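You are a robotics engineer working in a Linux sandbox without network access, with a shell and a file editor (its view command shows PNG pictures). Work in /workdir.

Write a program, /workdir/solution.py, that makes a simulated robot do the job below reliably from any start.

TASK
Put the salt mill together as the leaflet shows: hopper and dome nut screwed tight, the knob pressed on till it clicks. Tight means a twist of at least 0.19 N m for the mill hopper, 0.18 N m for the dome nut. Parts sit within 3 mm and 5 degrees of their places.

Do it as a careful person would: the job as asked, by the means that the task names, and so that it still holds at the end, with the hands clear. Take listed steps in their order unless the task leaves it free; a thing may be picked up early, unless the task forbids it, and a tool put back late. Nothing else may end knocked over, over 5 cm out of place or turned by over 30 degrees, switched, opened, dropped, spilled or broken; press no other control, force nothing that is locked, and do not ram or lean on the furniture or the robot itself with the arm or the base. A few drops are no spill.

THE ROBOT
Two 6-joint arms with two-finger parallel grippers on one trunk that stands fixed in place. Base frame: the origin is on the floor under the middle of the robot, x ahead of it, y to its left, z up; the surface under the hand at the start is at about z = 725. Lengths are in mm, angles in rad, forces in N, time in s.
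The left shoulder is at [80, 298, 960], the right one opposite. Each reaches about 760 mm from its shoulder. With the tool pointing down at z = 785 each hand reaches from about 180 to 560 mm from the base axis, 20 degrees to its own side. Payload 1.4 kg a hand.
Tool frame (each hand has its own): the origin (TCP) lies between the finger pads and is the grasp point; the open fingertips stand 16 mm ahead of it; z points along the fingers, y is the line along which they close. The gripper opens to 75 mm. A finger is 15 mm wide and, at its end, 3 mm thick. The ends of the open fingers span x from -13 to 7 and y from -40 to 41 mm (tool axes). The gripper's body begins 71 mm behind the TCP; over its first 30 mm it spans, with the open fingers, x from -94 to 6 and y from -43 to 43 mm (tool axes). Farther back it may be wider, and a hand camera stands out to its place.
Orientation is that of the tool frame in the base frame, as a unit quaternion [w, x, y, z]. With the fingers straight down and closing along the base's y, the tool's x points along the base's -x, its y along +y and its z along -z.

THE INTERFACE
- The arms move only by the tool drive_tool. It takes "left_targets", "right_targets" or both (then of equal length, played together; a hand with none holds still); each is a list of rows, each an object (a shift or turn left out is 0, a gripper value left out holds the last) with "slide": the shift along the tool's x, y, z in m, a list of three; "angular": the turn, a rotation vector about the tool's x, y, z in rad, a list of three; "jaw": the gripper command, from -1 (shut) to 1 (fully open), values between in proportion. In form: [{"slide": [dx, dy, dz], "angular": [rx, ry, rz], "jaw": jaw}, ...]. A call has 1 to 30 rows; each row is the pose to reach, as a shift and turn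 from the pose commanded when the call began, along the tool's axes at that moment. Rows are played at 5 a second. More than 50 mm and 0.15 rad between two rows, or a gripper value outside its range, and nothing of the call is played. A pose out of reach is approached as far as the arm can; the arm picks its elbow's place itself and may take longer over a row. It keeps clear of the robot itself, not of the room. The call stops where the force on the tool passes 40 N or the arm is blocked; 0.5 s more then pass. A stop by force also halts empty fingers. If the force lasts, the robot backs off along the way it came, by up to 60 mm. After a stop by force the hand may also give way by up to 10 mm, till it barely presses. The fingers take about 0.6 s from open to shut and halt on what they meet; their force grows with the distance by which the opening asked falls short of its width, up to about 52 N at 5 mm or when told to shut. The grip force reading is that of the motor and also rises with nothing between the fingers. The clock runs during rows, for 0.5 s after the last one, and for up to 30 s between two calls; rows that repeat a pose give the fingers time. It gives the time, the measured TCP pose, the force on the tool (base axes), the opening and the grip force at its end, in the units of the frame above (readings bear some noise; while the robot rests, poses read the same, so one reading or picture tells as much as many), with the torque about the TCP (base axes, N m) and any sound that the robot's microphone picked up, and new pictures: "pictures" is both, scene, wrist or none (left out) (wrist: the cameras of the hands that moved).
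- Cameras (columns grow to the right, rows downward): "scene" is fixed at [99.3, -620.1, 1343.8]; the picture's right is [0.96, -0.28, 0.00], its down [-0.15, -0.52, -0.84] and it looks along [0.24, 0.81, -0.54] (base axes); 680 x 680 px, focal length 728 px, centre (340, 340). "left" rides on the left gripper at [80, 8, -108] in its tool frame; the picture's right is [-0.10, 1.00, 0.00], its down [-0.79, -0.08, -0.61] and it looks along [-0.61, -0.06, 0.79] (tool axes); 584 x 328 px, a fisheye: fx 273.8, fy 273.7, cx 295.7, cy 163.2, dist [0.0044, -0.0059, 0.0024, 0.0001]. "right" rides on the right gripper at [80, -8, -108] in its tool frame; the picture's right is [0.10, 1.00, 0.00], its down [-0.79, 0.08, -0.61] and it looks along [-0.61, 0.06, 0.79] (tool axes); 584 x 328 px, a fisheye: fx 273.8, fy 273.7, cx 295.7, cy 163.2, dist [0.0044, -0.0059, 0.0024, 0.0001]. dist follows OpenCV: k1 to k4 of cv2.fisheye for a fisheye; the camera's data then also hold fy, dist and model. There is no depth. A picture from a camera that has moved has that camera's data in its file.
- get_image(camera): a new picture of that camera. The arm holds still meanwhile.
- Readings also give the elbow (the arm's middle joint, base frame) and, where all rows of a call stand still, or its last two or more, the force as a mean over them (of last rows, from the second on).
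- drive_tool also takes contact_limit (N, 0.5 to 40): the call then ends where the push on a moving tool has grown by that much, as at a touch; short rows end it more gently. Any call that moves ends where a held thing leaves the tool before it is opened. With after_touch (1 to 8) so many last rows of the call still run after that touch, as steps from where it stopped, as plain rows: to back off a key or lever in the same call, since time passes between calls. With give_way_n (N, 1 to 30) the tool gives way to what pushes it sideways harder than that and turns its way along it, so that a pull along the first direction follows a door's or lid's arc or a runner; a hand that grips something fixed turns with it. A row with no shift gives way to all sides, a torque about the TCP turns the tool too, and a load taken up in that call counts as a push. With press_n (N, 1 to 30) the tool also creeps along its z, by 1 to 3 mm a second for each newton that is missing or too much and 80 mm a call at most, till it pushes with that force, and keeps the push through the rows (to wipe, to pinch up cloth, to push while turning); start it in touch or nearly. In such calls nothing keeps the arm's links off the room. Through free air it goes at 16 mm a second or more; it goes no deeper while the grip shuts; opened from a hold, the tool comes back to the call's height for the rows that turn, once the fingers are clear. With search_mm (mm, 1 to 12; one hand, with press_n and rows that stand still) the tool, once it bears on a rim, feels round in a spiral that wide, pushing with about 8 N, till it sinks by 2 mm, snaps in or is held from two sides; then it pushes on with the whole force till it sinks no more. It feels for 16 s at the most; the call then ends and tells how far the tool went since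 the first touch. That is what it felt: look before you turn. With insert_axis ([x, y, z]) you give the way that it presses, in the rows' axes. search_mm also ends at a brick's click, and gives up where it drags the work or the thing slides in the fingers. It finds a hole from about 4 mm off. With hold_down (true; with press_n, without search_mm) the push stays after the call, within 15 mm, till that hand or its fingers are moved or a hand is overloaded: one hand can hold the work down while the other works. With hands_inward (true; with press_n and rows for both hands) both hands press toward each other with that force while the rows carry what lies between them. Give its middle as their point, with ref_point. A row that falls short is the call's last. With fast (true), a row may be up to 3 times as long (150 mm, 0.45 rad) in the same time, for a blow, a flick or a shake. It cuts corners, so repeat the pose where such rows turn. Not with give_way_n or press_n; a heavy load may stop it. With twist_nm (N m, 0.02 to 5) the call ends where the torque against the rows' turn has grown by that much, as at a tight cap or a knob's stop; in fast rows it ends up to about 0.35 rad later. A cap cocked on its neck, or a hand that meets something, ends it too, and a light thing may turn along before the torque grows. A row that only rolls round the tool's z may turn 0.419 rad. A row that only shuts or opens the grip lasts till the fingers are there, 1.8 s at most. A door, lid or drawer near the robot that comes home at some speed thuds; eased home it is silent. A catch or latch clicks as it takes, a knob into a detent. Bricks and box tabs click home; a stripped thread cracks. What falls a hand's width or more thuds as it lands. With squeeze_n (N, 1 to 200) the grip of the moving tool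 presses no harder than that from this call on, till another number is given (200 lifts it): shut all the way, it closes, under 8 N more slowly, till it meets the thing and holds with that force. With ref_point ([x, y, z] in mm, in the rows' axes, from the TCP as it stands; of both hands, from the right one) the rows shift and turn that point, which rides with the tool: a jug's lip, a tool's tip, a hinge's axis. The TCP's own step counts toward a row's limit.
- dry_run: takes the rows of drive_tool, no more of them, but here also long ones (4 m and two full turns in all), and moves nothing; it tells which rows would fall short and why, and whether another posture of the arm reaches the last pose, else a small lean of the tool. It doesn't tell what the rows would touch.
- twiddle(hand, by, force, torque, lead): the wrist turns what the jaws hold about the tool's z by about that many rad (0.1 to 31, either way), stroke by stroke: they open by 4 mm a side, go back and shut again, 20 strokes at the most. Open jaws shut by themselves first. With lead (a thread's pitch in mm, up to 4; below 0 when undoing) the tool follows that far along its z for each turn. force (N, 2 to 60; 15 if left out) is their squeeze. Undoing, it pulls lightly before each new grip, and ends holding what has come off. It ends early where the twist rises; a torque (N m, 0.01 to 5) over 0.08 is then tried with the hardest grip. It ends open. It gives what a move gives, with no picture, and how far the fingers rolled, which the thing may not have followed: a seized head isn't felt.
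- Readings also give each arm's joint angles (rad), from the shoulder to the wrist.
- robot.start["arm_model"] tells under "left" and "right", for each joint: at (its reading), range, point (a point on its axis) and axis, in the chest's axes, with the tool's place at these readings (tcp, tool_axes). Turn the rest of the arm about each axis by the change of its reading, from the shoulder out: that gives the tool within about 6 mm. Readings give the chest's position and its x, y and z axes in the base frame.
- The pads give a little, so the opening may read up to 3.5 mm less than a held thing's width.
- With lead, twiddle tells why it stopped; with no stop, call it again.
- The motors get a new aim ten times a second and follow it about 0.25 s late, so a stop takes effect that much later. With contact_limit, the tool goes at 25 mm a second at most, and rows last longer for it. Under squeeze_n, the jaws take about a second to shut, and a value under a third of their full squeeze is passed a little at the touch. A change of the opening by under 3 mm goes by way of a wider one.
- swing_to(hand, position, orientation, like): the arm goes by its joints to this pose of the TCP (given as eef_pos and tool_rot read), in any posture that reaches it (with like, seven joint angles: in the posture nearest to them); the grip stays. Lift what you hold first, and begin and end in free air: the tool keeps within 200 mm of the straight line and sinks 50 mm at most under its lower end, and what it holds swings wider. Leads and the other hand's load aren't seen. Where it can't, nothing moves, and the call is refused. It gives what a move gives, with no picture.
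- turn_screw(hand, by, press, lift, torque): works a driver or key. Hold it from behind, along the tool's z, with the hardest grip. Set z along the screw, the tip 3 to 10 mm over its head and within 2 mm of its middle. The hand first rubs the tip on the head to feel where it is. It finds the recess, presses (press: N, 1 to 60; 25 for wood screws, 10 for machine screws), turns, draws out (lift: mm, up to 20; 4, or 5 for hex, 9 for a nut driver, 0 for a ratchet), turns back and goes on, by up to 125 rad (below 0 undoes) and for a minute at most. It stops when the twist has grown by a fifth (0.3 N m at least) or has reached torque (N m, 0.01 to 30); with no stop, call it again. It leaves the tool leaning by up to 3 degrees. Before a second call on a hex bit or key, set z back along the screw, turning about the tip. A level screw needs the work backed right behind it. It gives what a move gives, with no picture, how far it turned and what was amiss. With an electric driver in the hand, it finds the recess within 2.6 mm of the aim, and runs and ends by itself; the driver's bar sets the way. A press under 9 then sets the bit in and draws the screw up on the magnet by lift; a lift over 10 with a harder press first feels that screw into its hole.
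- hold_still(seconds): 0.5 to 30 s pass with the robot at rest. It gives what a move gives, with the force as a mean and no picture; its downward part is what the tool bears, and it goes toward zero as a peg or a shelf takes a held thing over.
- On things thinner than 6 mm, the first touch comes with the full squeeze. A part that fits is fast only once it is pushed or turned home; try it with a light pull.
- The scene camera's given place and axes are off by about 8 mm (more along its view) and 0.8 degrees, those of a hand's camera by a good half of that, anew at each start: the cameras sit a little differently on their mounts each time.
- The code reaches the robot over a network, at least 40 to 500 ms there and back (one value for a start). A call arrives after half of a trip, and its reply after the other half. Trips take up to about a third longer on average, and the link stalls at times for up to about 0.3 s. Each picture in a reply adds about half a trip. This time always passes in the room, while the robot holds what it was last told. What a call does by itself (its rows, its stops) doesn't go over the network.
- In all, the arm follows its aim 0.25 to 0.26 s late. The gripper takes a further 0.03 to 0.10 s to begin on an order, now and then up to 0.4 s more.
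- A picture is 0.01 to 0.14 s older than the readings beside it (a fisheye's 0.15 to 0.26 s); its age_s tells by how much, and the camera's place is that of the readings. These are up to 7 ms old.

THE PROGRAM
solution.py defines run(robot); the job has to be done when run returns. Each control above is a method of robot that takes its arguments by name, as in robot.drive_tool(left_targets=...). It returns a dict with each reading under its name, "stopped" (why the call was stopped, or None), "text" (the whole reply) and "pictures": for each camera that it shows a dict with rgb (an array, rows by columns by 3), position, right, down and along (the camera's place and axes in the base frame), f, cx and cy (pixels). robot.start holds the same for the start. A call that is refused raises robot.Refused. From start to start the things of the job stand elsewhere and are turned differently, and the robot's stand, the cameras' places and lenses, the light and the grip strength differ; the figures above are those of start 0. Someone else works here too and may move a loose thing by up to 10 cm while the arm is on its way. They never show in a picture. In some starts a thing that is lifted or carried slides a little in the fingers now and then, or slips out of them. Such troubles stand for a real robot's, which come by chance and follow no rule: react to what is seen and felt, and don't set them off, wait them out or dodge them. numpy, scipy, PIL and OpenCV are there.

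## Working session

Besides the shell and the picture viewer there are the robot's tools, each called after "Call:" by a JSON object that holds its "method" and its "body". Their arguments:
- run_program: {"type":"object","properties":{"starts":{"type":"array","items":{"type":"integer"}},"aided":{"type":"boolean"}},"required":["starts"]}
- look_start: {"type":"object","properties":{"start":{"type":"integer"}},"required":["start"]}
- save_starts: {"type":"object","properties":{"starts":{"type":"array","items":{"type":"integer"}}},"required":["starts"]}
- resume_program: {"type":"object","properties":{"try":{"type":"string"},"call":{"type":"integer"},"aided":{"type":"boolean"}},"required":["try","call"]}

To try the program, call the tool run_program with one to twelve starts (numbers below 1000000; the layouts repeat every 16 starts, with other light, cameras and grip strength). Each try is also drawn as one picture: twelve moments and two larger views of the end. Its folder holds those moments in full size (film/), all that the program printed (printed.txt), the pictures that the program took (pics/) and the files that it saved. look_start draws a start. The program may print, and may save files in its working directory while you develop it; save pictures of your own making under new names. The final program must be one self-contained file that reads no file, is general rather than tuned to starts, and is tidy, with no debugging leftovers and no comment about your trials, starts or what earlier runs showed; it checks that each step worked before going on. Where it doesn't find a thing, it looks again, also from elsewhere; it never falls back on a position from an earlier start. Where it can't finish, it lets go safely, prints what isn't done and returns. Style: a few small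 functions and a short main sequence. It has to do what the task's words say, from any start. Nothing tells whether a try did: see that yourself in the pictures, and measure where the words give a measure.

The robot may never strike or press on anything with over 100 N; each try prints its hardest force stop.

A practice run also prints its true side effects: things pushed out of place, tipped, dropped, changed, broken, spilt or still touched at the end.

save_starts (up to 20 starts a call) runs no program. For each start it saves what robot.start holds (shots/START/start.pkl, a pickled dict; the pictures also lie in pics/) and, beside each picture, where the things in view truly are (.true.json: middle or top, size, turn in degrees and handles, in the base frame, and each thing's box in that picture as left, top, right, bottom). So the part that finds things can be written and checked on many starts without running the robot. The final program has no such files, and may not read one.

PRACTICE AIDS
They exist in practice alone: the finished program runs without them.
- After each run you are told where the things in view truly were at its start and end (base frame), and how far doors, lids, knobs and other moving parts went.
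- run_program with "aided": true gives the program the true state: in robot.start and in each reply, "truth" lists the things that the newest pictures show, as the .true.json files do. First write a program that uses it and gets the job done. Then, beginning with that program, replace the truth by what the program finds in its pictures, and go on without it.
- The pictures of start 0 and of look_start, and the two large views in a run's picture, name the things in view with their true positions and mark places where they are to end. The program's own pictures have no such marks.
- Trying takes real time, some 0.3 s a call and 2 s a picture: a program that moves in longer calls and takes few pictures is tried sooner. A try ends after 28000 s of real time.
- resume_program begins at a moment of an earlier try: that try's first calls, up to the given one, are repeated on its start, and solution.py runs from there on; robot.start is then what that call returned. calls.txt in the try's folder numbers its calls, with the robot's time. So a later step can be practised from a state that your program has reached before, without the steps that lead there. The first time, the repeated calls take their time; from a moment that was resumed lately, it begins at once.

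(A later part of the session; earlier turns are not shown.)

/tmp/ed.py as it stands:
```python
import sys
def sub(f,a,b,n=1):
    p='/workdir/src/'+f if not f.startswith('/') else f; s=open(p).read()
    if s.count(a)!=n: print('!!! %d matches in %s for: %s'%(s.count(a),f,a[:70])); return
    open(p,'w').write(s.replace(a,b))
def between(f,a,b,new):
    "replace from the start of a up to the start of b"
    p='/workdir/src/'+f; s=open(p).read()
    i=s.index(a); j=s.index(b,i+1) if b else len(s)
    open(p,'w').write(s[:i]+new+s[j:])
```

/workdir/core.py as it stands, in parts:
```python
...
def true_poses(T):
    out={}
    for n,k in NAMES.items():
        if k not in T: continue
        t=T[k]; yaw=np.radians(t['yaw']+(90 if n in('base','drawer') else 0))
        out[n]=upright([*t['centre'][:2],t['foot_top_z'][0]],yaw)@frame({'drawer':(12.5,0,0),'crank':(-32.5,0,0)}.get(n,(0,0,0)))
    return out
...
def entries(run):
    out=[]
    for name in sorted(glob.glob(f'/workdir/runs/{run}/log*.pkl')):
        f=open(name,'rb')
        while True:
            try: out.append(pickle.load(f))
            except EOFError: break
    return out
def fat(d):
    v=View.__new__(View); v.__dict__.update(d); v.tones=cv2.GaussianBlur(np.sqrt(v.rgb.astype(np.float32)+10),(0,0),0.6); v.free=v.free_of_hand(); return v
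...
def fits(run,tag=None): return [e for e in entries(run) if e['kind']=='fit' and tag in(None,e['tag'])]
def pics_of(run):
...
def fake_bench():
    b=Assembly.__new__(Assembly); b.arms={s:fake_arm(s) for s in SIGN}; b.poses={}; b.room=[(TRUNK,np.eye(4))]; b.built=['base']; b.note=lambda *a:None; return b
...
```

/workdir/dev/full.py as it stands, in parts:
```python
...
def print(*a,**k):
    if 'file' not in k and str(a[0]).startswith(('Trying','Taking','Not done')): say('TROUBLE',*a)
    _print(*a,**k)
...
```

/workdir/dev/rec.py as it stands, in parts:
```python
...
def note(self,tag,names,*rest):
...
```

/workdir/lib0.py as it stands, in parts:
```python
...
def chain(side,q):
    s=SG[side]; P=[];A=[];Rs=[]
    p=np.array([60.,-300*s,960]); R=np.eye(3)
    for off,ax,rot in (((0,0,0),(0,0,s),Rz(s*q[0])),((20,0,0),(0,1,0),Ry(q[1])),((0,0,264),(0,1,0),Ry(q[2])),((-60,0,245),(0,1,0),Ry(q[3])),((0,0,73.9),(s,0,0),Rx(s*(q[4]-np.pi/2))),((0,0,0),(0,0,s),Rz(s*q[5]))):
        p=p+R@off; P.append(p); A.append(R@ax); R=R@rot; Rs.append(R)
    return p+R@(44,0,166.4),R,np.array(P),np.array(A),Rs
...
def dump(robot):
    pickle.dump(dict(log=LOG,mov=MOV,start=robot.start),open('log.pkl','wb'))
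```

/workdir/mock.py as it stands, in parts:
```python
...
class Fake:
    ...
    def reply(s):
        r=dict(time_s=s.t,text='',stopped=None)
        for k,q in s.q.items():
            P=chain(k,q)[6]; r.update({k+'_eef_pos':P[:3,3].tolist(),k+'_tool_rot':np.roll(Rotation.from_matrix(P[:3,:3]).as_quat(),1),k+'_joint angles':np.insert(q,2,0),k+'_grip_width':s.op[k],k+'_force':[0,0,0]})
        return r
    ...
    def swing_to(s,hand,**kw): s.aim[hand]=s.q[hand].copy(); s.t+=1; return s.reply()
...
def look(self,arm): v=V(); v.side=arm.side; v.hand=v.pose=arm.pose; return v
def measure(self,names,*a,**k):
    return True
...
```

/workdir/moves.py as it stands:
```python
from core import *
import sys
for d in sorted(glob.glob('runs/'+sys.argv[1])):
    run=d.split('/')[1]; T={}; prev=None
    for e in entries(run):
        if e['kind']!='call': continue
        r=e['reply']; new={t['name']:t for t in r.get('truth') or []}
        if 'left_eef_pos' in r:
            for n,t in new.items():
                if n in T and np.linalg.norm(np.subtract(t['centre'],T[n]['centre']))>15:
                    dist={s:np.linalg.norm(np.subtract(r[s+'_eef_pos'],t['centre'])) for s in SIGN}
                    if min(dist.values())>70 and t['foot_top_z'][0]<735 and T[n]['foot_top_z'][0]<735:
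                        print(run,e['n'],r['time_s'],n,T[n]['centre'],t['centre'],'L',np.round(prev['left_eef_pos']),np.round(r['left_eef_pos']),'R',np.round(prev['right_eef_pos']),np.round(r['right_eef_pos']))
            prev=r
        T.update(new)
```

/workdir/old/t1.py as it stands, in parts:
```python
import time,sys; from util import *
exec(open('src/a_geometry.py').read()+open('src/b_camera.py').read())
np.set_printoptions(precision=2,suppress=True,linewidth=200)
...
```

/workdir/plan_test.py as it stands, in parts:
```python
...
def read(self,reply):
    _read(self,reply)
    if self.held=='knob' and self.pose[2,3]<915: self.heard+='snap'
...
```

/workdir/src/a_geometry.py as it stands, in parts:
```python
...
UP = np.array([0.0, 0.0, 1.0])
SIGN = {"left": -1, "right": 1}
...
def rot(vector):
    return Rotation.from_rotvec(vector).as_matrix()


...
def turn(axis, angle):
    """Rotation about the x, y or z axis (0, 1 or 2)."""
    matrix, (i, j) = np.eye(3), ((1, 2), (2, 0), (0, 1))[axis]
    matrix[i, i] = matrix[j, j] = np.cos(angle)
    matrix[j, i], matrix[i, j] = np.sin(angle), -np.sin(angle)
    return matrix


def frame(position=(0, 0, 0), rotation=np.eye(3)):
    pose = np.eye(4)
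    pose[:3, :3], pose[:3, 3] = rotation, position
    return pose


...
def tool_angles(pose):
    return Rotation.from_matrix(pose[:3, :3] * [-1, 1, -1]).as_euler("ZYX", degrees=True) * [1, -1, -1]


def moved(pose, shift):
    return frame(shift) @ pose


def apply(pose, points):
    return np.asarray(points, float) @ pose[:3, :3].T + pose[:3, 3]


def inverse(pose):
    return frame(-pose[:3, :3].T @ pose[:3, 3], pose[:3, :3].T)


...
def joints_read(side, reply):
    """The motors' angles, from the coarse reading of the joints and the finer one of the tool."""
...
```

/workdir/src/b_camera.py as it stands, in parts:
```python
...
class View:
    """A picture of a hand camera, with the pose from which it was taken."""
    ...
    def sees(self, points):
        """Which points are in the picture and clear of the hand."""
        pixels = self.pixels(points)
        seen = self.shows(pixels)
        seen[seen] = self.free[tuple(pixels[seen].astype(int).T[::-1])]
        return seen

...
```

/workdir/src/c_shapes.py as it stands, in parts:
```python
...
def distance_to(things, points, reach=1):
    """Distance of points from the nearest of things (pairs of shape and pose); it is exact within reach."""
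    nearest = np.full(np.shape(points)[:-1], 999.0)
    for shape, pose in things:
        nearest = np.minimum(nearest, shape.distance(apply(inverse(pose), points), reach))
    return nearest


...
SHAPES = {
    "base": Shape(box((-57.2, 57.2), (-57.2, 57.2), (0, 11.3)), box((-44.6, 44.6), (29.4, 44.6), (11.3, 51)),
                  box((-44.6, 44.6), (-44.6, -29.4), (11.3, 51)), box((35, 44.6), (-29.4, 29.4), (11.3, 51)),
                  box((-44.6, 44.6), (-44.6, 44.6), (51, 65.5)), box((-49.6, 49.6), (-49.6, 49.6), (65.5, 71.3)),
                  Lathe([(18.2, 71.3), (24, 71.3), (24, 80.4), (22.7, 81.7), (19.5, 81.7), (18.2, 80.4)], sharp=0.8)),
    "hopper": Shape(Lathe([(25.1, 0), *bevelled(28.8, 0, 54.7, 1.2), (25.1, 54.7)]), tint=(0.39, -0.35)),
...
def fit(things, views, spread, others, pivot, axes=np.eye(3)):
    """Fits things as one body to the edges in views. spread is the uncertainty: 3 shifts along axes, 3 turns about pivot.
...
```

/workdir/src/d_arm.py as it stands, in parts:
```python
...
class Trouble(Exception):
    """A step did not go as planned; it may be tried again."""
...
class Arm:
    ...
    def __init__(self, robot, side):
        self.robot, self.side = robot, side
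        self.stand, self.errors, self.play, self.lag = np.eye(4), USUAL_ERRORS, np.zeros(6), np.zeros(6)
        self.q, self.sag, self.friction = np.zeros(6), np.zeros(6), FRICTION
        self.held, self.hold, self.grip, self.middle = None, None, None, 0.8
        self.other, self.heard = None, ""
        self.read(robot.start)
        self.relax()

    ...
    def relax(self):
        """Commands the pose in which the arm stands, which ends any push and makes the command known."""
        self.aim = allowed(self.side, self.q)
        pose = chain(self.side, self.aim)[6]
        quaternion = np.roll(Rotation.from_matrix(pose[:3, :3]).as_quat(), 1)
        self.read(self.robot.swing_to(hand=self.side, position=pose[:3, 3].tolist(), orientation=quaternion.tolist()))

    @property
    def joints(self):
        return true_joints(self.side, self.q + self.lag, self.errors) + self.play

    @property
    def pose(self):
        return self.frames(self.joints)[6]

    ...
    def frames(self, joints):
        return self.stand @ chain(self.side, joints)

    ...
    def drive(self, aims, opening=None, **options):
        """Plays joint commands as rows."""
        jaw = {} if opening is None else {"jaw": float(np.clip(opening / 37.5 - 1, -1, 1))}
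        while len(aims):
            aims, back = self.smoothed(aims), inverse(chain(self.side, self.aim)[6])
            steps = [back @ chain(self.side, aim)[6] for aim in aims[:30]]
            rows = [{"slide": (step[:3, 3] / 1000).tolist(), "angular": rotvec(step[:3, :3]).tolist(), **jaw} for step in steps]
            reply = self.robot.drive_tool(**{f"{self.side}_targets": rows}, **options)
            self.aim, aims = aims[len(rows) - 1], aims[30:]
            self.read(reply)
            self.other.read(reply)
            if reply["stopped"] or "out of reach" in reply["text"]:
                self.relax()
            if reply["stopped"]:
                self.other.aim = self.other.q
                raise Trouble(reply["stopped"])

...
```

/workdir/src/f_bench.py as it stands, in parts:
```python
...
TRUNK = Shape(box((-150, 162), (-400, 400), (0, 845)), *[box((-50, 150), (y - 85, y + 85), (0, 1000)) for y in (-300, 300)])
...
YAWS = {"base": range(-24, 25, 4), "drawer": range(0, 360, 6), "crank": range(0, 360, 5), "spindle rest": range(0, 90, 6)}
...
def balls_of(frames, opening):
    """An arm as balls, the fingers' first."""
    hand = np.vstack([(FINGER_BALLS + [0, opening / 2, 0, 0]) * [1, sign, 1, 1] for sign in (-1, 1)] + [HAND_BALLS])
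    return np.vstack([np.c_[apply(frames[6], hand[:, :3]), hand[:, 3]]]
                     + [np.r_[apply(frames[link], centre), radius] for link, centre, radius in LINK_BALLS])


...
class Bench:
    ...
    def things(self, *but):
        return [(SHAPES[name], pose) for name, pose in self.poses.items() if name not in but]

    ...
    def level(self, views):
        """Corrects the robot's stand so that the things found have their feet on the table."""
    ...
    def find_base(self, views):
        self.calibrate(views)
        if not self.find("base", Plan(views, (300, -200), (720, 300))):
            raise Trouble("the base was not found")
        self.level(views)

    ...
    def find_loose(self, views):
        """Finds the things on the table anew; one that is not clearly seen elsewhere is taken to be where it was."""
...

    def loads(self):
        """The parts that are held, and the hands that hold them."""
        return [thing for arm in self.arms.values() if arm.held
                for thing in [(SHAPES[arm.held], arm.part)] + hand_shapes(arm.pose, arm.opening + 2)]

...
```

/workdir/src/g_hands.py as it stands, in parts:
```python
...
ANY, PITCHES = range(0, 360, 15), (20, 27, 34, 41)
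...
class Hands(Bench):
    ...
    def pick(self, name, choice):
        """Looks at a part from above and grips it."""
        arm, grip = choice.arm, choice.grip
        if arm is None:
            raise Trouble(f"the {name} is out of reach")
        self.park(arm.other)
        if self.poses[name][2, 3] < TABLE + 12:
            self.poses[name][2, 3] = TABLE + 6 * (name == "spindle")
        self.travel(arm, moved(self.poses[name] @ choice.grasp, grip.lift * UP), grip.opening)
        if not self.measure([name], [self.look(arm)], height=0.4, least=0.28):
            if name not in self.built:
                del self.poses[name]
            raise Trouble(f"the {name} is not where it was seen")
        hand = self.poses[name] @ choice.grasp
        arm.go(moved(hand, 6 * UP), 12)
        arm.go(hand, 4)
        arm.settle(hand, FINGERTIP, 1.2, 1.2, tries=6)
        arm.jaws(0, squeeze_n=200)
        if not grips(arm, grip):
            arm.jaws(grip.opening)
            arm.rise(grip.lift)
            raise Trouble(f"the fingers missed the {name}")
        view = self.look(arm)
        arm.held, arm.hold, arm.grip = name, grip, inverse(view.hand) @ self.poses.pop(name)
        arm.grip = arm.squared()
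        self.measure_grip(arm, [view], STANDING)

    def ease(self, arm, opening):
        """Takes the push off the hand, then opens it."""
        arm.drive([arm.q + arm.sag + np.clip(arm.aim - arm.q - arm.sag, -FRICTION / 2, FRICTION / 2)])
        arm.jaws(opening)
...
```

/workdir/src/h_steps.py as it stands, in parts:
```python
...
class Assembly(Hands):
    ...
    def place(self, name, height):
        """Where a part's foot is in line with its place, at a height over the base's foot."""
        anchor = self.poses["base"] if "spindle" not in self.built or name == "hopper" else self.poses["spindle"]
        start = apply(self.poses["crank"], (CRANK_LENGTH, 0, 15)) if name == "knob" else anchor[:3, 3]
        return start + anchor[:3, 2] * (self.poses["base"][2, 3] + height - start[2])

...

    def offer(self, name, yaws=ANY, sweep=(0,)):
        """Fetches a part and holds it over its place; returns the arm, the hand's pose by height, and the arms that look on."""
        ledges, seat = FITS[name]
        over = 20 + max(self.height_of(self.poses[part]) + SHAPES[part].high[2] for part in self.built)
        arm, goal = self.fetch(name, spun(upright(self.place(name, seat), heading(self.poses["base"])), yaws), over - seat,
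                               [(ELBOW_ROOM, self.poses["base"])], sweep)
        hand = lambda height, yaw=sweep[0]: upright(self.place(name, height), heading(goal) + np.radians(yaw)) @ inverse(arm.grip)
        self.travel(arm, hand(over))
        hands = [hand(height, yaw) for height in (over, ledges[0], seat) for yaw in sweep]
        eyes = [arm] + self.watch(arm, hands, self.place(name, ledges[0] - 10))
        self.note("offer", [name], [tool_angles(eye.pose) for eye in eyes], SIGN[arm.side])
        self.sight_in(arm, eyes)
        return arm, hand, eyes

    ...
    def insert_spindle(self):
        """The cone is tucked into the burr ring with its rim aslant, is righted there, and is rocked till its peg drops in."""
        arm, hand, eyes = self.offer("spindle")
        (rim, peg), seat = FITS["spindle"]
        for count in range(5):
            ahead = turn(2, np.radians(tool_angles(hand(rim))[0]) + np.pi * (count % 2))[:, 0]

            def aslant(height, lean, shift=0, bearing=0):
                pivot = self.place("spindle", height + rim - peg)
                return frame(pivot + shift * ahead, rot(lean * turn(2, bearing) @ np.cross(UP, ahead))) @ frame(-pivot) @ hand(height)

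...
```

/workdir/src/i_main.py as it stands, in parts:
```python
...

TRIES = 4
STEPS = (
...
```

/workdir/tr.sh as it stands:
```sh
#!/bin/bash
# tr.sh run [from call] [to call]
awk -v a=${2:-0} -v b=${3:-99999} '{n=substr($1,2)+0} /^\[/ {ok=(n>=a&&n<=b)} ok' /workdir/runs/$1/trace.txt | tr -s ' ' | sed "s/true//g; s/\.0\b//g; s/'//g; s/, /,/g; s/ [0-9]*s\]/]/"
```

```bash
cd /workdir; sed -i "s/if n in T and np/if n in T and n in NAMES.values() and np/" moves.py; ./py moves.py '027_*' | cut -c1-200; grep -c "would meet the other arm" runs/02[3-7]_*/trace.txt | grep -v ":0"; grep -h "EXTRA" runs/02[4-7]_*/trace.txt | sed 's/.*(row [0-9]*: //; s/; short.*//' | cut -c1-80 | sort | uniq -c | sort -rn | head; cat > t.py <<'E'
from core import *
import sys
run='027_start86'
for e in entries(run):
    if e['kind']!='call' or 'left_eef_pos' not in e['reply'] or not 210<=e['n']<=236: continue
    r=e['reply']; B={s:balls_of(chain(s,joints_read(s,r)),r[s+'_grip_width']) for s in SIGN}
    D=cdist(B['left'][:,:3],B['right'][:,:3])-B['left'][:,3:]-B['right'][:,3]
    i,j=np.unravel_index(D.argmin(),D.shape)
    L={s:apply(inverse(chain(s,joints_read(s,r))[6]),B[s][k,:3]).round() for s,k in(('left',i),('right',j))}
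    print(e['n'],e['name'],round(D.min()),i,j,L,np.round(r['left_eef_pos']),tool_angles(chain('left',joints_read('left',r))[6]).round(),np.round(r['right_eef_pos']),'meet' in r['text'])
E
./py t.py; ls runs/027_start86 runs/027_start86/film
```

```text
027_start80 66 154.5 mill hopper [303.0, 149.0, 752.0] [282.0, 65.0, 752.0] L [306. -61. 785.] [283. 272. 806.] R [ 314. -356. 1023.] [ 314. -356. 1024.]
027_start80 134 288.6 mill hopper [262.0, 56.0, 754.0] [265.0, 78.0, 754.0] L [321.  51. 772.] [282. 236. 777.] R [ 315. -357. 1024.] [ 315. -357. 1024.]
027_start86 160 302.5 salt mill base [600.0, 5.0, 766.0] [482.0, 14.0, 766.0] L [ 309.  354. 1020.] [ 309.  354. 1021.] R [594.  14. 835.] [471.  28. 835.]
027_start87 388 709.2 dome nut [296.0, 231.0, 735.0] [288.0, 166.0, 735.0] L [377. 128. 933.] [292. 238. 773.] R [ 302. -347. 1027.] [ 302. -347. 1027.]
027_start89 103 209.9 hopper lid [441.0, -5.0, 737.0] [506.0, -18.0, 737.0] L [430.   6. 803.] [438.   6. 786.] R [ 309. -344. 1016.] [ 309. -344. 1016.]
027_start90 67 147.5 mill drawer [351.0, 122.0, 746.0] [314.0, 200.0, 746.0] L [ 296.  356. 1020.] [ 296.  356. 1020.] R [ 309. -350. 1028.] [350. 120. 816.]
027_start91 66 153.2 mill drawer [352.0, 90.0, 746.0] [270.0, 92.0, 746.0] L [345. 184. 792.] [342.  93. 801.] R [ 301. -351. 1022.] [ 301. -351. 1022.]
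runs/024_start52/trace.txt:8
runs/026_start73/trace.txt:5
runs/027_start81/trace.txt:2
runs/027_start84/trace.txt:4
runs/027_start86/trace.txt:5
     24 the arm would meet the other arm
      1 the arm would meet the robot's body
      1 [90 242s]    EXTRA heard thud, thud
      1 [866 1514s]    EXTRA heard snap
      1 [858 1750s]    EXTRA heard snap
      1 [778 1510s]    EXTRA heard snap
      1 [771 1398s]    EXTRA heard snap
      1 [750 1588s]    EXTRA heard snap
      1 [738 1488s]    EXTRA heard snap
      1 [731 1267s]    EXTRA heard snap
210 drive_tool 501 58 42 {'left': array([  14.,   -6., -315.]), 'right': array([-74.,  27., -75.])} [613. 202. 823.] [-13.  28.  -0.] [ 323. -351. 1022.] False
211 drive_tool 286 52 42 {'left': array([-124.,   -1., -166.]), 'right': array([-74.,  27., -75.])} [459.  20. 903.] [-34.  28.   0.] [ 323. -351. 1023.] False
212 drive_tool 23 16 53 {'left': array([-80., -19., -50.]), 'right': array([ -92.,  -13., -166.])} [459.  20. 904.] [-34.  28.   0.] [537. -59. 800.] False
215 drive_tool -2 40 53 {'left': array([-74., -27., -75.]), 'right': array([ -92.,  -13., -166.])} [474.  12. 896.] [-35.  18.   1.] [537. -59. 801.] False
216 drive_tool 4 40 53 {'left': array([-74., -27., -75.]), 'right': array([ -92.,  -13., -166.])} [474.  16. 889.] [-34.  19.   0.] [537. -58. 801.] False
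217 drive_tool 2 40 53 {'left': array([-74., -27., -75.]), 'right': array([ -92.,  -13., -166.])} [475.  13. 891.] [-34.  20.   1.] [537. -58. 801.] False
220 drive_tool 0 40 53 {'left': array([-74., -27., -75.]), 'right': array([ -92.,  -13., -166.])} [475.  12. 880.] [-34.  18.   1.] [537. -58. 801.] False
221 drive_tool 4 40 53 {'left': array([-74., -27., -75.]), 'right': array([ -92.,  -13., -166.])} [471.  16. 877.] [-34.  17.   1.] [538. -58. 801.] False
222 drive_tool 1 40 53 {'left': array([-74., -27., -75.]), 'right': array([ -92.,  -13., -166.])} [474.  14. 882.] [-34.  18.   1.] [538. -58. 801.] True
223 swing_to 2 40 53 {'left': array([-74., -27., -75.]), 'right': array([ -92.,  -13., -166.])} [473.  14. 880.] [-34.  18.   1.] [538. -58. 801.] False
224 drive_tool 2 40 53 {'left': array([-74., -27., -75.]), 'right': array([ -92.,  -13., -166.])} [473.  14. 880.] [-34.  18.   1.] [538. -58. 801.] False
225 drive_tool 2 40 53 {'left': array([-74., -27., -75.]), 'right': array([ -92.,  -13., -166.])} [474.  14. 881.] [-34.  18.   1.] [538. -58. 801.] False
226 drive_tool -1 40 53 {'left': array([-74., -27., -75.]), 'right': array([ -92.,  -13., -166.])} [476.  12. 884.] [-34.  18.   1.] [538. -58. 801.] False
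227 drive_tool 1 40 53 {'left': array([-74., -27., -75.]), 'right': array([ -92.,  -13., -166.])} [474.  14. 881.] [-34.  18.   1.] [538. -58. 801.] False
228 drive_tool 0 52 52 {'left': array([-124.,   -1., -166.]), 'right': array([-121.,  -20., -166.])} [474.  14. 866.] [-34.  16.   1.] [538. -58. 801.] False
229 drive_tool -2 52 52 {'left': array([-124.,   -1., -166.]), 'right': array([-121.,  -20., -166.])} [474.  12. 866.] [-34.  16.   1.] [538. -58. 801.] False
230 drive_tool -1 52 52 {'left': array([-124.,   -1., -166.]), 'right': array([-121.,  -20., -166.])} [475.  11. 867.] [-34.  17.   1.] [538. -57. 801.] True
231 swing_to -1 52 52 {'left': array([-124.,   -1., -166.]), 'right': array([-121.,  -20., -166.])} [475.  11. 867.] [-34.  16.   1.] [538. -57. 801.] False
232 drive_tool -2 52 52 {'left': array([-124.,   -1., -166.]), 'right': array([-121.,  -20., -166.])} [475.  11. 866.] [-34.  17.   1.] [538. -57. 801.] True
233 swing_to -2 52 52 {'left': array([-124.,   -1., -166.]), 'right': array([-121.,  -20., -166.])} [475.  11. 866.] [-34.  17.   1.] [538. -57. 801.] False
234 drive_tool -3 52 52 {'left': array([-124.,   -1., -166.]), 'right': array([-121.,  -20., -166.])} [476.  10. 864.] [-34.  17.   1.] [538. -57. 801.] True
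235 swing_to -2 52 52 {'left': array([-124.,   -1., -166.]), 'right': array([-121.,  -20., -166.])} [476.  10. 865.] [-34.  17.   1.] [538. -57. 801.] False
236 drive_tool -5 52 52 {'left': array([-124.,   -1., -166.]), 'right': array([-121.,  -20., -166.])} [476.  10. 861.] [-34.  17.   1.] [538. -57. 801.] True
runs/027_start86:
calls.txt
ck_121.key
ck_121.pkl
ck_131.key
ck_131.pkl
ck_167.key
ck_167.pkl
ck_199.key
ck_199.pkl
ck_51.key
ck_51.pkl
film
film.png
log00.pkl
pics
printed.txt
solution.py
trace.txt

runs/027_start86/film:
00_0s.png
01_28s.png
02_47s.png
03_74s.png
04_95s.png
05_129s.png
06_153s.png
07_193s.png
08_230s.png
09_290s.png
10_342s.png
11_412s.png
```

```bash
cd /workdir; for r in 024_start52 026_start73 027_start81 027_start84; do echo $r; ./tr.sh $r | grep -E "meet the other|offer|strokes" | grep -B1 "meet the other" | cut -c1-170 | head -4; done; sed -i "s/^run='027_start86'/run=sys.argv[1]/; s/not 210<=e\['n'\]<=236/'meet' not in e['reply']['text']/" t.py; ./py t.py 027_start81; ./py t.py 027_start84
```

```text
024_start52
[496] offer [crank] [[-3.3,23.4,1],[42.7,49.9,0.1]] -1 ([491,10] y-3 t4 z921)
[590] EXTRA left hand out of reach,approached as far as the arm can row 1 (row 1: the arm would meet the other arm; short by 6 mm and 0 rad)
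[607] EXTRA left hand out of reach,approached as far as the arm can row 11 (row 11: the arm would meet the other arm; short by 1 mm and 0.105 rad)
[612] EXTRA left hand out of reach,approached as far as the arm can row 1 (row 1: the arm would meet the other arm; short by 5 mm and 0.035 rad)
026_start73
[222] offer [spindle] [[-43.8,26,-0.2],[28,15.4,0.1]] -1 ([446,29] y-117 t1 z830)
[232] EXTRA left hand out of reach,approached as far as the arm can row 1 (row 1: the arm would meet the other arm; short by 5 mm and 0.017 rad)
[237] EXTRA left hand out of reach,approached as far as the arm can row 1 (row 1: the arm would meet the other arm; short by 4 mm and 0.017 rad)
[242] EXTRA left hand out of reach,approached as far as the arm can row 1 (row 1: the arm would meet the other arm; short by 10 mm and 0.017 rad)
027_start81
[265] offer [spindle] [[-35.3,26.1,-0.2],[42.8,32.2,0.3]] -1 ([436,26] y-139 t1 z831)
[280] EXTRA left hand out of reach,approached as far as the arm can row 5 (row 5: the arm would meet the other arm; short by 5 mm and 0.035 rad)
[310] EXTRA left hand out of reach,approached as far as the arm can row 7 (row 7: the arm would meet the other arm; short by 3 mm and 0 rad)
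027_start84
[242] offer [spindle] [[-32.2,26.4,-0.7],[43.1,32.2,0.2]] -1 ([454,20] y-136 t1 z832)
[255] EXTRA left hand out of reach,approached as far as the arm can row 1 (row 1: the arm would meet the other arm; short by 3 mm and 0.017 rad)
[260] EXTRA left hand out of reach,approached as far as the arm can row 2 (row 2: the arm would meet the other arm; short by 6 mm and 0.017 rad)
[262] EXTRA left hand out of reach,approached as far as the arm can row 2 (row 2: the arm would meet the other arm; short by 10 mm and 0.017 rad)
280 drive_tool -4 52 54 {'left': array([-124.,   -5., -166.]), 'right': array([-104.,   -9., -205.])} [454.  21. 863.] [-32.  11.   0.] [515. -67. 784.] True
310 drive_tool -8 52 54 {'left': array([-124.,   -5., -166.]), 'right': array([-104.,   -9., -205.])} [455.  22. 864.] [-32.   8.  -0.] [516. -65. 784.] True
255 drive_tool 3 40 53 {'left': array([-74., -27., -75.]), 'right': array([ -91.,  -17., -166.])} [466.  14. 877.] [-32.  18.   0.] [532. -64. 795.] True
260 drive_tool -4 52 54 {'left': array([-124.,   -4., -166.]), 'right': array([-103.,  -13., -205.])} [469.   9. 862.] [-33.  17.  -0.] [532. -64. 795.] True
262 drive_tool -4 52 54 {'left': array([-124.,   -4., -166.]), 'right': array([-103.,  -13., -205.])} [469.  10. 859.] [-33.  17.  -0.] [532. -64. 795.] True
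264 drive_tool -5 52 54 {'left': array([-124.,   -4., -166.]), 'right': array([-103.,  -13., -205.])} [468.   9. 859.] [-33.  17.  -0.] [532. -64. 795.] True
```

```bash
cd /workdir; ls runs/027_start80/film; python3 -c "
import cv2,numpy as np,glob
f=sorted(glob.glob('runs/027_start80/film/*.png'))
a=[cv2.imread(x) for x in (f[2],f[7])]+[cv2.imread('runs/027_start80/pics/000_scene.png')]
print([x.shape for x in a])
cv2.imwrite('v/a.png',np.hstack([cv2.resize(x,(600,600)) for x in a]))"; cat runs/027_start8[0-3]/pics/000_scene.json | tr -d ' \n' | cut -c1-1200
```

```text
00_0s.png
01_28s.png
02_78s.png
03_108s.png
04_149s.png
05_210s.png
06_264s.png
07_371s.png
08_473s.png
09_587s.png
10_809s.png
11_858s.png
[(400, 640, 3), (400, 640, 3), (680, 680, 3)]
{"position":[20.3,688.1,1258.0],"right":[-0.919,-0.3942,0.0],"down":[-0.1989,0.4637,-0.8634],"along":[0.3404,-0.7934,-0.5046],"f":671.7,"cx":340.0,"cy":340.0,"age_s":0.069}{"position":[2.4,-594.4,1352.1],"right":[0.8519,-0.5237,0.0],"down":[-0.2986,-0.4857,-0.8215],"along":[0.4303,0.6998,-0.5702],"f":689.6,"cx":340.0,"cy":340.0,"age_s":0.042}{"position":[-103.8,774.1,1604.4],"right":[-0.8191,-0.5736,0.0],"down":[-0.3415,0.4876,-0.8035],"along":[0.4609,-0.6582,-0.5952],"f":934.0,"cx":340.0,"cy":340.0,"age_s":0.064}{"position":[126.6,-745.1,1084.8],"right":[0.9457,-0.3251,0.0],"down":[-0.0813,-0.2366,-0.9682],"along":[0.3147,0.9156,-0.2502],"f":808.3,"cx":340.0,"cy":340.0,"age_s":0.084}
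```

View /workdir/v/a.png

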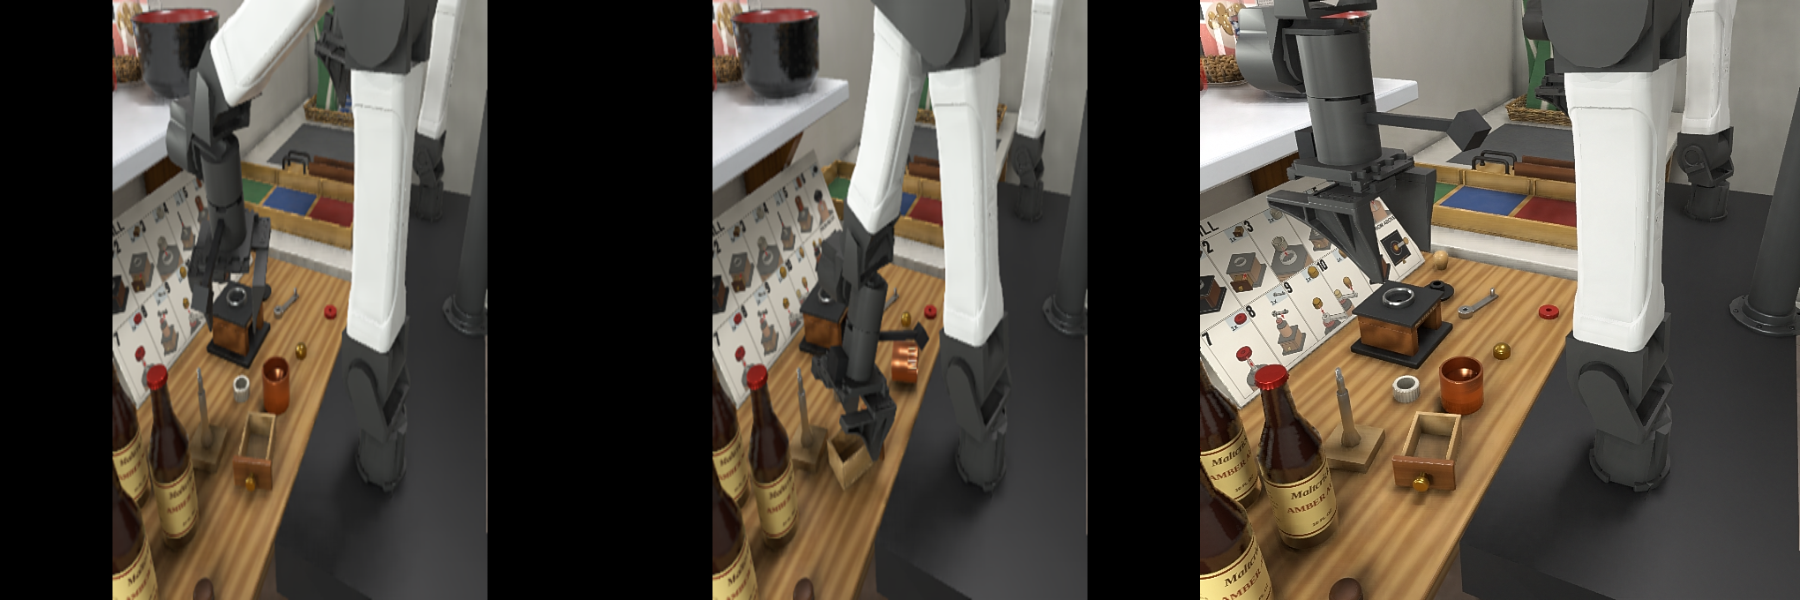

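```bash
cd /workdir; cat > glance.py <<'E'
from core import *
rng=np.random.default_rng(0); R=[]
def test(v,poses,names,kind):
    for n in names:
        sh=SHAPES[n]; oth=[(SHAPES[k],p) for k,p in poses.items() if k!=n]
        for pos in (1,0):
            p=poses[n]
            if not pos:
                for _ in range(30):
                    p=moved(poses[n],np.r_[rng.uniform(-90,90,2),0])
                    if distance_to(oth+[(sh,poses[n]),(TRUNK,np.eye(4))],apply(p,sh.inside),30).min()>15: break
                else: continue
            pts=apply(p,sh.inside)
            line=np.linspace(v.pose[:3,3],pts,40)
            vis=(v.sees(pts)&(distance_to(oth,line)>0).all(0)).mean()
            if vis>0.7:
                m,q=fit([(sh,p)],[v],np.r_[2,2,1,0,0,0.03*(n in YAWS)],oth,p[:3,3])
                R.append((kind,n,pos,np.linalg.norm(v.pose[:3,3]-p[:3,3]),q,vis))
LOOSE=['hopper','drawer','lid','burr ring','collar','crank','dome nut','knob','spindle rest']
for s in range(81,92):
    run='027_start%d'%s
    for e in fits(run,'measure'):
        n=e['names'][0]
        if n=='base' or e['poses'][n][2,3]>740 or len(e['views'])>1: continue
        tp=true_poses(e['truth'])
        ok=[k for k in LOOSE if k!=n and k in e['all'] and e['all'][k][2,3]<730 and np.linalg.norm((tp[k]-e['all'][k])[:3,3])<35]
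        test(fat(e['views'][0]),e['all'],ok,'pick')
    if s%2:
        views=[View(sd,p,op,np.zeros(6),np.eye(4)) for n,sd,p,op in pics_of(run)[:22]]
        b=fake_bench(); b.built={'base':np.eye(4)}; b.find_base(views); b.origin=b.poses['base'][:2,3]; b.find_loose(views); b.level(views)
        for v in (views[0],views[3],views[5],views[8]): test(v,b.poses,[k for k in LOOSE if k in b.poses],'far')
pickle.dump(R,open('v/glance.pkl','wb'))
for n in LOOSE:
    for lo,hi in((0,250),(250,400),(400,900)):
        P=np.array([r[4] for r in R if r[1]==n and r[2] and lo<r[3]<=hi]); N=np.array([r[4] for r in R if r[1]==n and not r[2] and lo<r[3]<=hi])
        if len(P) and len(N): print('%-12s %d'%(n,hi),len(P),np.percentile(P,[0,5,25,50]).round(2),len(N),np.percentile(N,[50,75,90]).round(2))
E
time ./py glance.py
```

```text
hopper       250 7 [0.51 0.53 0.63 0.67] 3 [0.1  0.18 0.23]
hopper       400 10 [0.55 0.59 0.72 0.74] 12 [0.22 0.25 0.3 ]
hopper       900 13 [0.58 0.63 0.69 0.74] 12 [0.18 0.24 0.38]
drawer       400 3 [0.58 0.58 0.59 0.59] 3 [0.21 0.21 0.22]
drawer       900 12 [0.47 0.49 0.56 0.65] 3 [0.18 0.29 0.35]
lid          250 10 [0.73 0.73 0.76 0.77] 8 [0.1  0.15 0.18]
lid          400 17 [0.57 0.64 0.71 0.76] 14 [0.14 0.18 0.21]
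lid          900 22 [0.6  0.66 0.7  0.78] 20 [0.22 0.27 0.33]
burr ring    400 23 [0.67 0.68 0.74 0.78] 13 [0.23 0.32 0.35]
burr ring    900 13 [0.45 0.52 0.71 0.75] 20 [0.28 0.3  0.31]
collar       250 5 [0.81 0.82 0.85 0.93] 7 [0.12 0.2  0.24]
collar       400 11 [0.58 0.74 0.91 0.92] 7 [0.23 0.28 0.31]
collar       900 29 [0.59 0.72 0.8  0.84] 37 [0.31 0.35 0.5 ]
crank        250 12 [0.52 0.53 0.55 0.59] 7 [0.12 0.15 0.17]
crank        400 14 [0.47 0.52 0.56 0.61] 15 [0.21 0.23 0.3 ]
crank        900 19 [0.53 0.54 0.62 0.67] 22 [0.28 0.35 0.37]
dome nut     250 16 [0.39 0.56 0.76 0.82] 15 [0.17 0.25 0.28]
dome nut     400 16 [0.7  0.72 0.76 0.87] 14 [0.23 0.27 0.32]
dome nut     900 16 [0.68 0.71 0.81 0.87] 14 [0.36 0.44 0.5 ]
knob         250 26 [0.31 0.46 0.63 0.7 ] 14 [0.17 0.22 0.24]
knob         400 11 [0.38 0.42 0.6  0.73] 17 [0.23 0.31 0.34]
knob         900 19 [0.   0.54 0.62 0.73] 14 [0.24 0.32 0.47]
spindle rest 250 15 [0.7  0.73 0.78 0.81] 12 [0.17 0.24 0.33]
spindle rest 400 24 [0.71 0.72 0.77 0.79] 27 [0.21 0.31 0.4 ]
spindle rest 900 21 [0.42 0.56 0.68 0.72] 18 [0.35 0.37 0.42]
real	1m40.741s
user	2m41.833s
sys	0m0.950s
```

```bash
cd /workdir; mkdir -p old/v027; cp src/*.py old/v027/; cat ed.py; cat > e1.py <<'E'
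from ed import *
sub('d_arm','''        """Commands the pose in which the arm stands, which ends any push and makes the command known."""
''','''        """Commands the pose in which the arm stands, which ends any push and makes the command known; else it is done later."""
''')
sub('d_arm','''        self.read(self.robot.swing_to(hand=self.side, position=pose[:3, 3].tolist(), orientation=quaternion.tolist()))
''','''        try:
            self.read(self.robot.swing_to(hand=self.side, position=pose[:3, 3].tolist(), orientation=quaternion.tolist()))
            self.aim_known = True
        except self.robot.Refused:
            self.aim_known = False
''')
sub('d_arm','''        self.other, self.heard = None, ""
''','''        self.other, self.heard, self.aim_known = None, "", False
''')
sub('d_arm','''            if reply["stopped"] or "out of reach" in reply["text"]:''','''            if reply["stopped"] or "out of reach" in reply["text"] or not self.aim_known:''')
sub('a_geometry','''def apply(pose, points):''','''def tipped(pose, pivot, rotation):
    return frame(pivot, rot(rotation)) @ frame(-pivot) @ pose


def apply(pose, points):''')
sub('h_steps','''    def offer(self, name, yaws=ANY, sweep=(0,)):''','''    def offer(self, name, yaws=ANY, sweep=(0,), leans=(0,)):''')
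sub('h_steps','''        hands = [hand(height, yaw) for height in (over, ledges[0], seat) for yaw in sweep]
''','''        hands = [tipped(hand(height, yaw), self.place(name, height), lean * arm.pose[:3, 1])
                 for height, yaw, lean in product((over, ledges[0], seat), sweep, leans)]
''')
sub('h_steps','''self.offer("spindle")''','''self.offer("spindle", leans=(0, 0.2, -0.2))''')
sub('h_steps','''                return frame(pivot + shift * ahead, rot(lean * turn(2, bearing) @ np.cross(UP, ahead))) @ frame(-pivot) @ hand(height)''',
'''                return moved(tipped(hand(height), pivot, lean * turn(2, bearing) @ np.cross(UP, ahead)), shift * ahead)''')
sub('f_bench','''    def loads(self):''','''    def check_loose(self, views):
        """Makes sure that the loose things of which a view has a clear sight still stand where they were."""
        for name in [name for name in self.poses if name not in (*self.built, "spindle")]:
            shape, pose, others, qualities = SHAPES[name], self.poses[name], self.things(name), []
            for view in views:
                arm, points = self.arms[view.side].other, apply(pose, shape.inside[:40])
                balls, lines = balls_of(arm.frames(arm.joints), arm.opening), np.linspace(view.pose[:3, 3], points, 50)
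                clear = (distance_to(others, lines) > 0) & (np.linalg.norm(lines[:, :, None] - balls[:, :3], axis=3) > balls[:, 3] + 15).all(2)
                if (view.sees(points) & clear.all(0)).mean() > 0.85:
                    qualities.append(fit([(shape, pose)], [view], np.r_[2, 2, 1, 0, 0, 0.03 * (name in YAWS)], others, pose[:3, 3])[1])
            self.note("check", [name], qualities or -1)
            if max(qualities, default=1) < 0.38:
                raise Trouble(f"the {name} is not where it was seen")

    def loads(self):''')
sub('g_hands','''        if not self.measure([name], [self.look(arm)], height=0.4, least=0.28):
            if name not in self.built:
                del self.poses[name]
            raise Trouble(f"the {name} is not where it was seen")
''','''        view = self.look(arm)
        if not self.measure([name], [view], height=0.4, least=0.28):
            if name not in self.built:
                del self.poses[name]
            raise Trouble(f"the {name} is not where it was seen")
        if not self.mishaps and set(self.poses) - {name, *self.built}:
            self.check_loose([view, self.look(arm.other)], name)
''')
sub('f_bench','''    def check_loose(self, views):
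        """Makes sure that the loose things of which''','''    def check_loose(self, views, but):
        """Makes sure that the other loose things of which''')
sub('f_bench','''(*self.built, "spindle")]:
            shape''','''(*self.built, but, "spindle")]:
            shape''')
sub('i_main','TRIES = 4','TRIES = 5')
E
./py e1.py; grep -n "rear" src/h_steps.py | head -8; for r in runs/02[5-7]_*; do ./tr.sh ${r#runs/} | grep -m1 "rear" | cut -c1-60; done | awk '{print $5}' | tr '\n' ' '; echo; cat mock.py plan_test.py | head -80
```

```text
def path(f): return f if f.startswith('/') else '/workdir/src/'+f+('' if f.endswith('.py') else '.py')
def sub(f,a,b,n=1):
    s=open(path(f)).read()
    if s.count(a)!=n: print('!!! %d matches in %s for: %s'%(s.count(a),f,a[:70])); return
    open(path(f),'w').write(s.replace(a,b))
def between(f,a,b,new):
    "replace from the start of a up to the start of b"
    s=open(path(f)).read()
    i=s.index(a); j=s.index(b,i+1) if b else len(s)
    open(path(f),'w').write(s[:i]+new+s[j:])
111:        rear = lambda x, y, z, yaw=0: base @ upright((x, y, z), yaw) @ frame((-39, 0, 0)) @ inverse(arm.grip)
113:        self.travel(arm, rear(-70, 0, 50))
116:            arm.go(rear(-62, -3.5 * side, 22, askew), 6)
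119:            arm.settle(rear(-54.5, -3.5 * side, 11.3, askew), apply(arm.grip, (39, 0, 0)), 1.3, 2, 5)
121:            self.note("rear", ["drawer"], side, reached())
124:                arm.go(rear(-36, -3.5 * side, height, askew), 2)
125:                self.note("rear", ["drawer"], side, reached())
128:            arm.go(rear(reached()[0] - 0.5, 1.5 * side, level, askew), 1.5, force=2.5 * inward)
[-54.9,3,12.3] [-53.1,3,12.7] [-54.2,3.8,12.3] [-53.6,2.8,13.7] [-54.2,3.1,13.7] [-54,3.7,12.2] [-53.2,2.1,13] [-53.7,1.7,13.5] [-53.1,3.3,12.4] [-54.2,3.7,12.9] [-52.5,2.6,13.8] [-53.9,2.5,14.5] [-54,3.2,12.5] [-54.6,4.8,12.1] [-55.4,3.9,12.9] [-53.4,3.6,12.4] [-54.2,2.5,13] [-54.1,3.7,13.6] [-54.1,3,12.3] [-53.9,1.5,13.1] [-54.2,3,13.3] [-54.7,2.4,11.7] [-53.9,3.2,12.9] [-54.2,2.4,12.6] [-36.7,3.2,46.7] [-55.4,2.5,13.1] [-55.3,3.6,12.7] [-53,3.7,12.9] [-54.1,4.4,12] [-55,2.7,11.4] [-55.5,3.4,12.2] [-53.6,2.6,12.4] [-53.7,3.3,12.9] [-53.3,3.6,12.5] [-53.8,4.8,13.2] [-53.3,4.3,12.5] 
"runs solution.py's main from a checkpoint against an ideal arm with no vision, to catch coding errors"
import sys,json,pickle,os,numpy as np
src=open('/workdir/solution.py').read(); G={'__name__':'sol'}; exec(compile(src,'solution.py','exec'),G); globals().update({k:v for k,v in G.items() if k[0]!='_'})
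ck=sys.argv[1]; D=pickle.load(open(ck+'.pkl','rb')); key=json.load(open(ck+'.key'))
os.makedirs('/tmp/mock',exist_ok=True); os.chdir('/tmp/mock'); open('trace.txt','w')
class Fake:
    Refused=RuntimeError
    def __init__(s):
        s.q={k:a['q'].copy() for k,a in D['arms'].items()}; s.aim={k:a['aim'].copy() for k,a in D['arms'].items()}; s.op={k:a['opening'] for k,a in D['arms'].items()}; s.t=key[0]; s.start=s.reply()
    def reply(s):
        r=dict(time_s=s.t,text='',stopped=None)
        for k,q in s.q.items():
            P=chain(k,q)[6]; r.update({k+'_eef_pos':P[:3,3].tolist(),k+'_tool_rot':np.roll(Rotation.from_matrix(P[:3,:3]).as_quat(),1),k+'_joint angles':np.insert(q,2,0),k+'_grip_width':s.op[k],k+'_force':[0,0,0]})
        return r
    def drive_tool(s,**kw):
        for k in s.q:
            P=chain(k,s.aim[k])[6]
            for w in kw.get(k+'_targets',[]):
                s.aim[k]=joints_for(k,P@frame(np.array(w['slide'])*1000,rot(w['angular']))); s.q[k]=s.aim[k]-np.clip(s.aim[k]-s.q[k],-FRICTION,FRICTION); s.t+=0.2
                if 'jaw' in w: s.op[k]=(w['jaw']+1)*37.5 or WIDTH[0]
        s.t+=0.9; return s.reply()
    def swing_to(s,hand,**kw): s.aim[hand]=s.q[hand].copy(); s.t+=1; return s.reply()
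    def hold_still(s,seconds): return s.reply()
WIDTH=[0]
class V: support=0
def look(self,arm): v=V(); v.side=arm.side; v.hand=v.pose=arm.pose; return v
def measure(self,names,*a,**k):
    return True
def widen(f):
    def g(self,name,*a,**k): WIDTH[0]=GRIPS[name].width-1; return f(self,name,*a,**k)
    return g
Hands.pick=widen(Hands.pick); Assembly.strokes=widen(Assembly.strokes)
Bench.look=look; Bench.measure=measure; Bench.measure_grip=lambda *a,**k:True; G['fit']=lambda *a,**k:(np.eye(4),0.5)
if len(sys.argv)>2: exec(sys.argv[2])
G['run'](Fake())
"all steps on true layouts against an ideal arm with no vision: planner feasibility"
import sys,json,pickle,os,glob,time,numpy as np
src=''.join(open(f).read() for f in sorted(glob.glob('/workdir/src/*.py'))); G={'__name__':'sol'}; exec(compile(src,'src','exec'),G); globals().update({k:v for k,v in G.items() if k[0]!='_'})
NAMES={'base':'salt mill base','drawer':'mill drawer','burr ring':'burr ring','spindle':'mill spindle','spindle rest':'spindle rest','hopper':'mill hopper','lid':'hopper lid','collar':'thrust collar','crank':'mill crank','dome nut':'dome nut','knob':'crank knob'}
def layout(s):
    T={}
    for f in glob.glob(f'/workdir/shots/{s}/pics/*.true.json'):
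        X=json.load(open(f)); X=X['things'] if isinstance(X,dict) and 'things' in X else X
        T.update({t['name']:t for t in X})
    for run in glob.glob(f'/workdir/runs/0*_start*/ck_51.pkl'):
        if int(run.split('start')[1].split('/')[0])%16==s: T={**pickle.load(open(run,'rb'))['truth'],**T}
    out={}
    for n,k in NAMES.items():
        if k not in T: continue
        t=T[k]; yaw=np.radians(t['yaw']+(90 if n in('base','drawer') else 0))*(n in YAWS)
        out[n]=upright([*t['centre'][:2],t['foot_top_z'][0]],yaw)@frame({'drawer':(12.5,0,0),'crank':(-32.5,0,0)}.get(n,(0,0,0)))
    if 'spindle' not in out and 'spindle rest' in out: out['spindle']=upright(out['spindle rest'][:3,3]+6*UP)
    return out
class Fake:
    Refused=RuntimeError
    def __init__(s):
        s.q={k:joints_for(k,mirrored(k,300,350,1020,0,10,0)) for k in SIGN}; s.aim=dict(s.q); s.op={k:75 for k in SIGN}; s.t=0; s.n=0; s.start=s.reply()
    def reply(s):
        r=dict(time_s=s.t,text='',stopped=None); s.n+=1
        for k,q in s.q.items():
            P=chain(k,q)[6]; r.update({k+'_eef_pos':P[:3,3].tolist(),k+'_tool_rot':np.roll(Rotation.from_matrix(P[:3,:3]).as_quat(),1),k+'_joint angles':np.insert(q,2,0),k+'_grip_width':s.op[k]})
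        return r
    def drive_tool(s,**kw):
        for k in s.q:
            P=chain(k,s.aim[k])[6]
            for w in kw.get(k+'_targets',[]):
                s.aim[k]=joints_for(k,P@frame(np.array(w['slide'])*1000,rot(w['angular']))); s.q[k]=s.aim[k]-np.clip(s.aim[k]-s.q[k],-FRICTION,FRICTION); s.t+=0.2
                if 'jaw' in w: s.op[k]=(w['jaw']+1)*37.5 or WIDTH[0]
        s.t+=0.9; return s.reply()
    def swing_to(s,hand,**kw): s.aim[hand]=s.q[hand].copy(); s.t+=1; return s.reply()
WIDTH=[0]; LOG=[]; CNT=[0]
class V: support=0
def look(self,arm): v=V(); v.side=arm.side; v.hand=v.pose=arm.pose; return v
_pick,_strokes,_aside,_watch,_read=Hands.pick,Assembly.strokes,Hands.set_aside,Assembly.watch,Arm.read
def pick(self,name,c):
    if c.arm: WIDTH[0]=c.grip.width-1; LOG.append('%s:%s%.0f'%(name[:4],c.arm.side[0],c.cost))
    return _pick(self,name,c)
def strokes(self,name,h):
    WIDTH[0]=GRIPS[name].width-1; r=_strokes(self,name,h); LOG.append('arc%.0f'%(r[2]-r[3])); return r
def aside(self,name,*a,**k): LOG.append('ASIDE'); return _aside(self,name,*a,**k)
```

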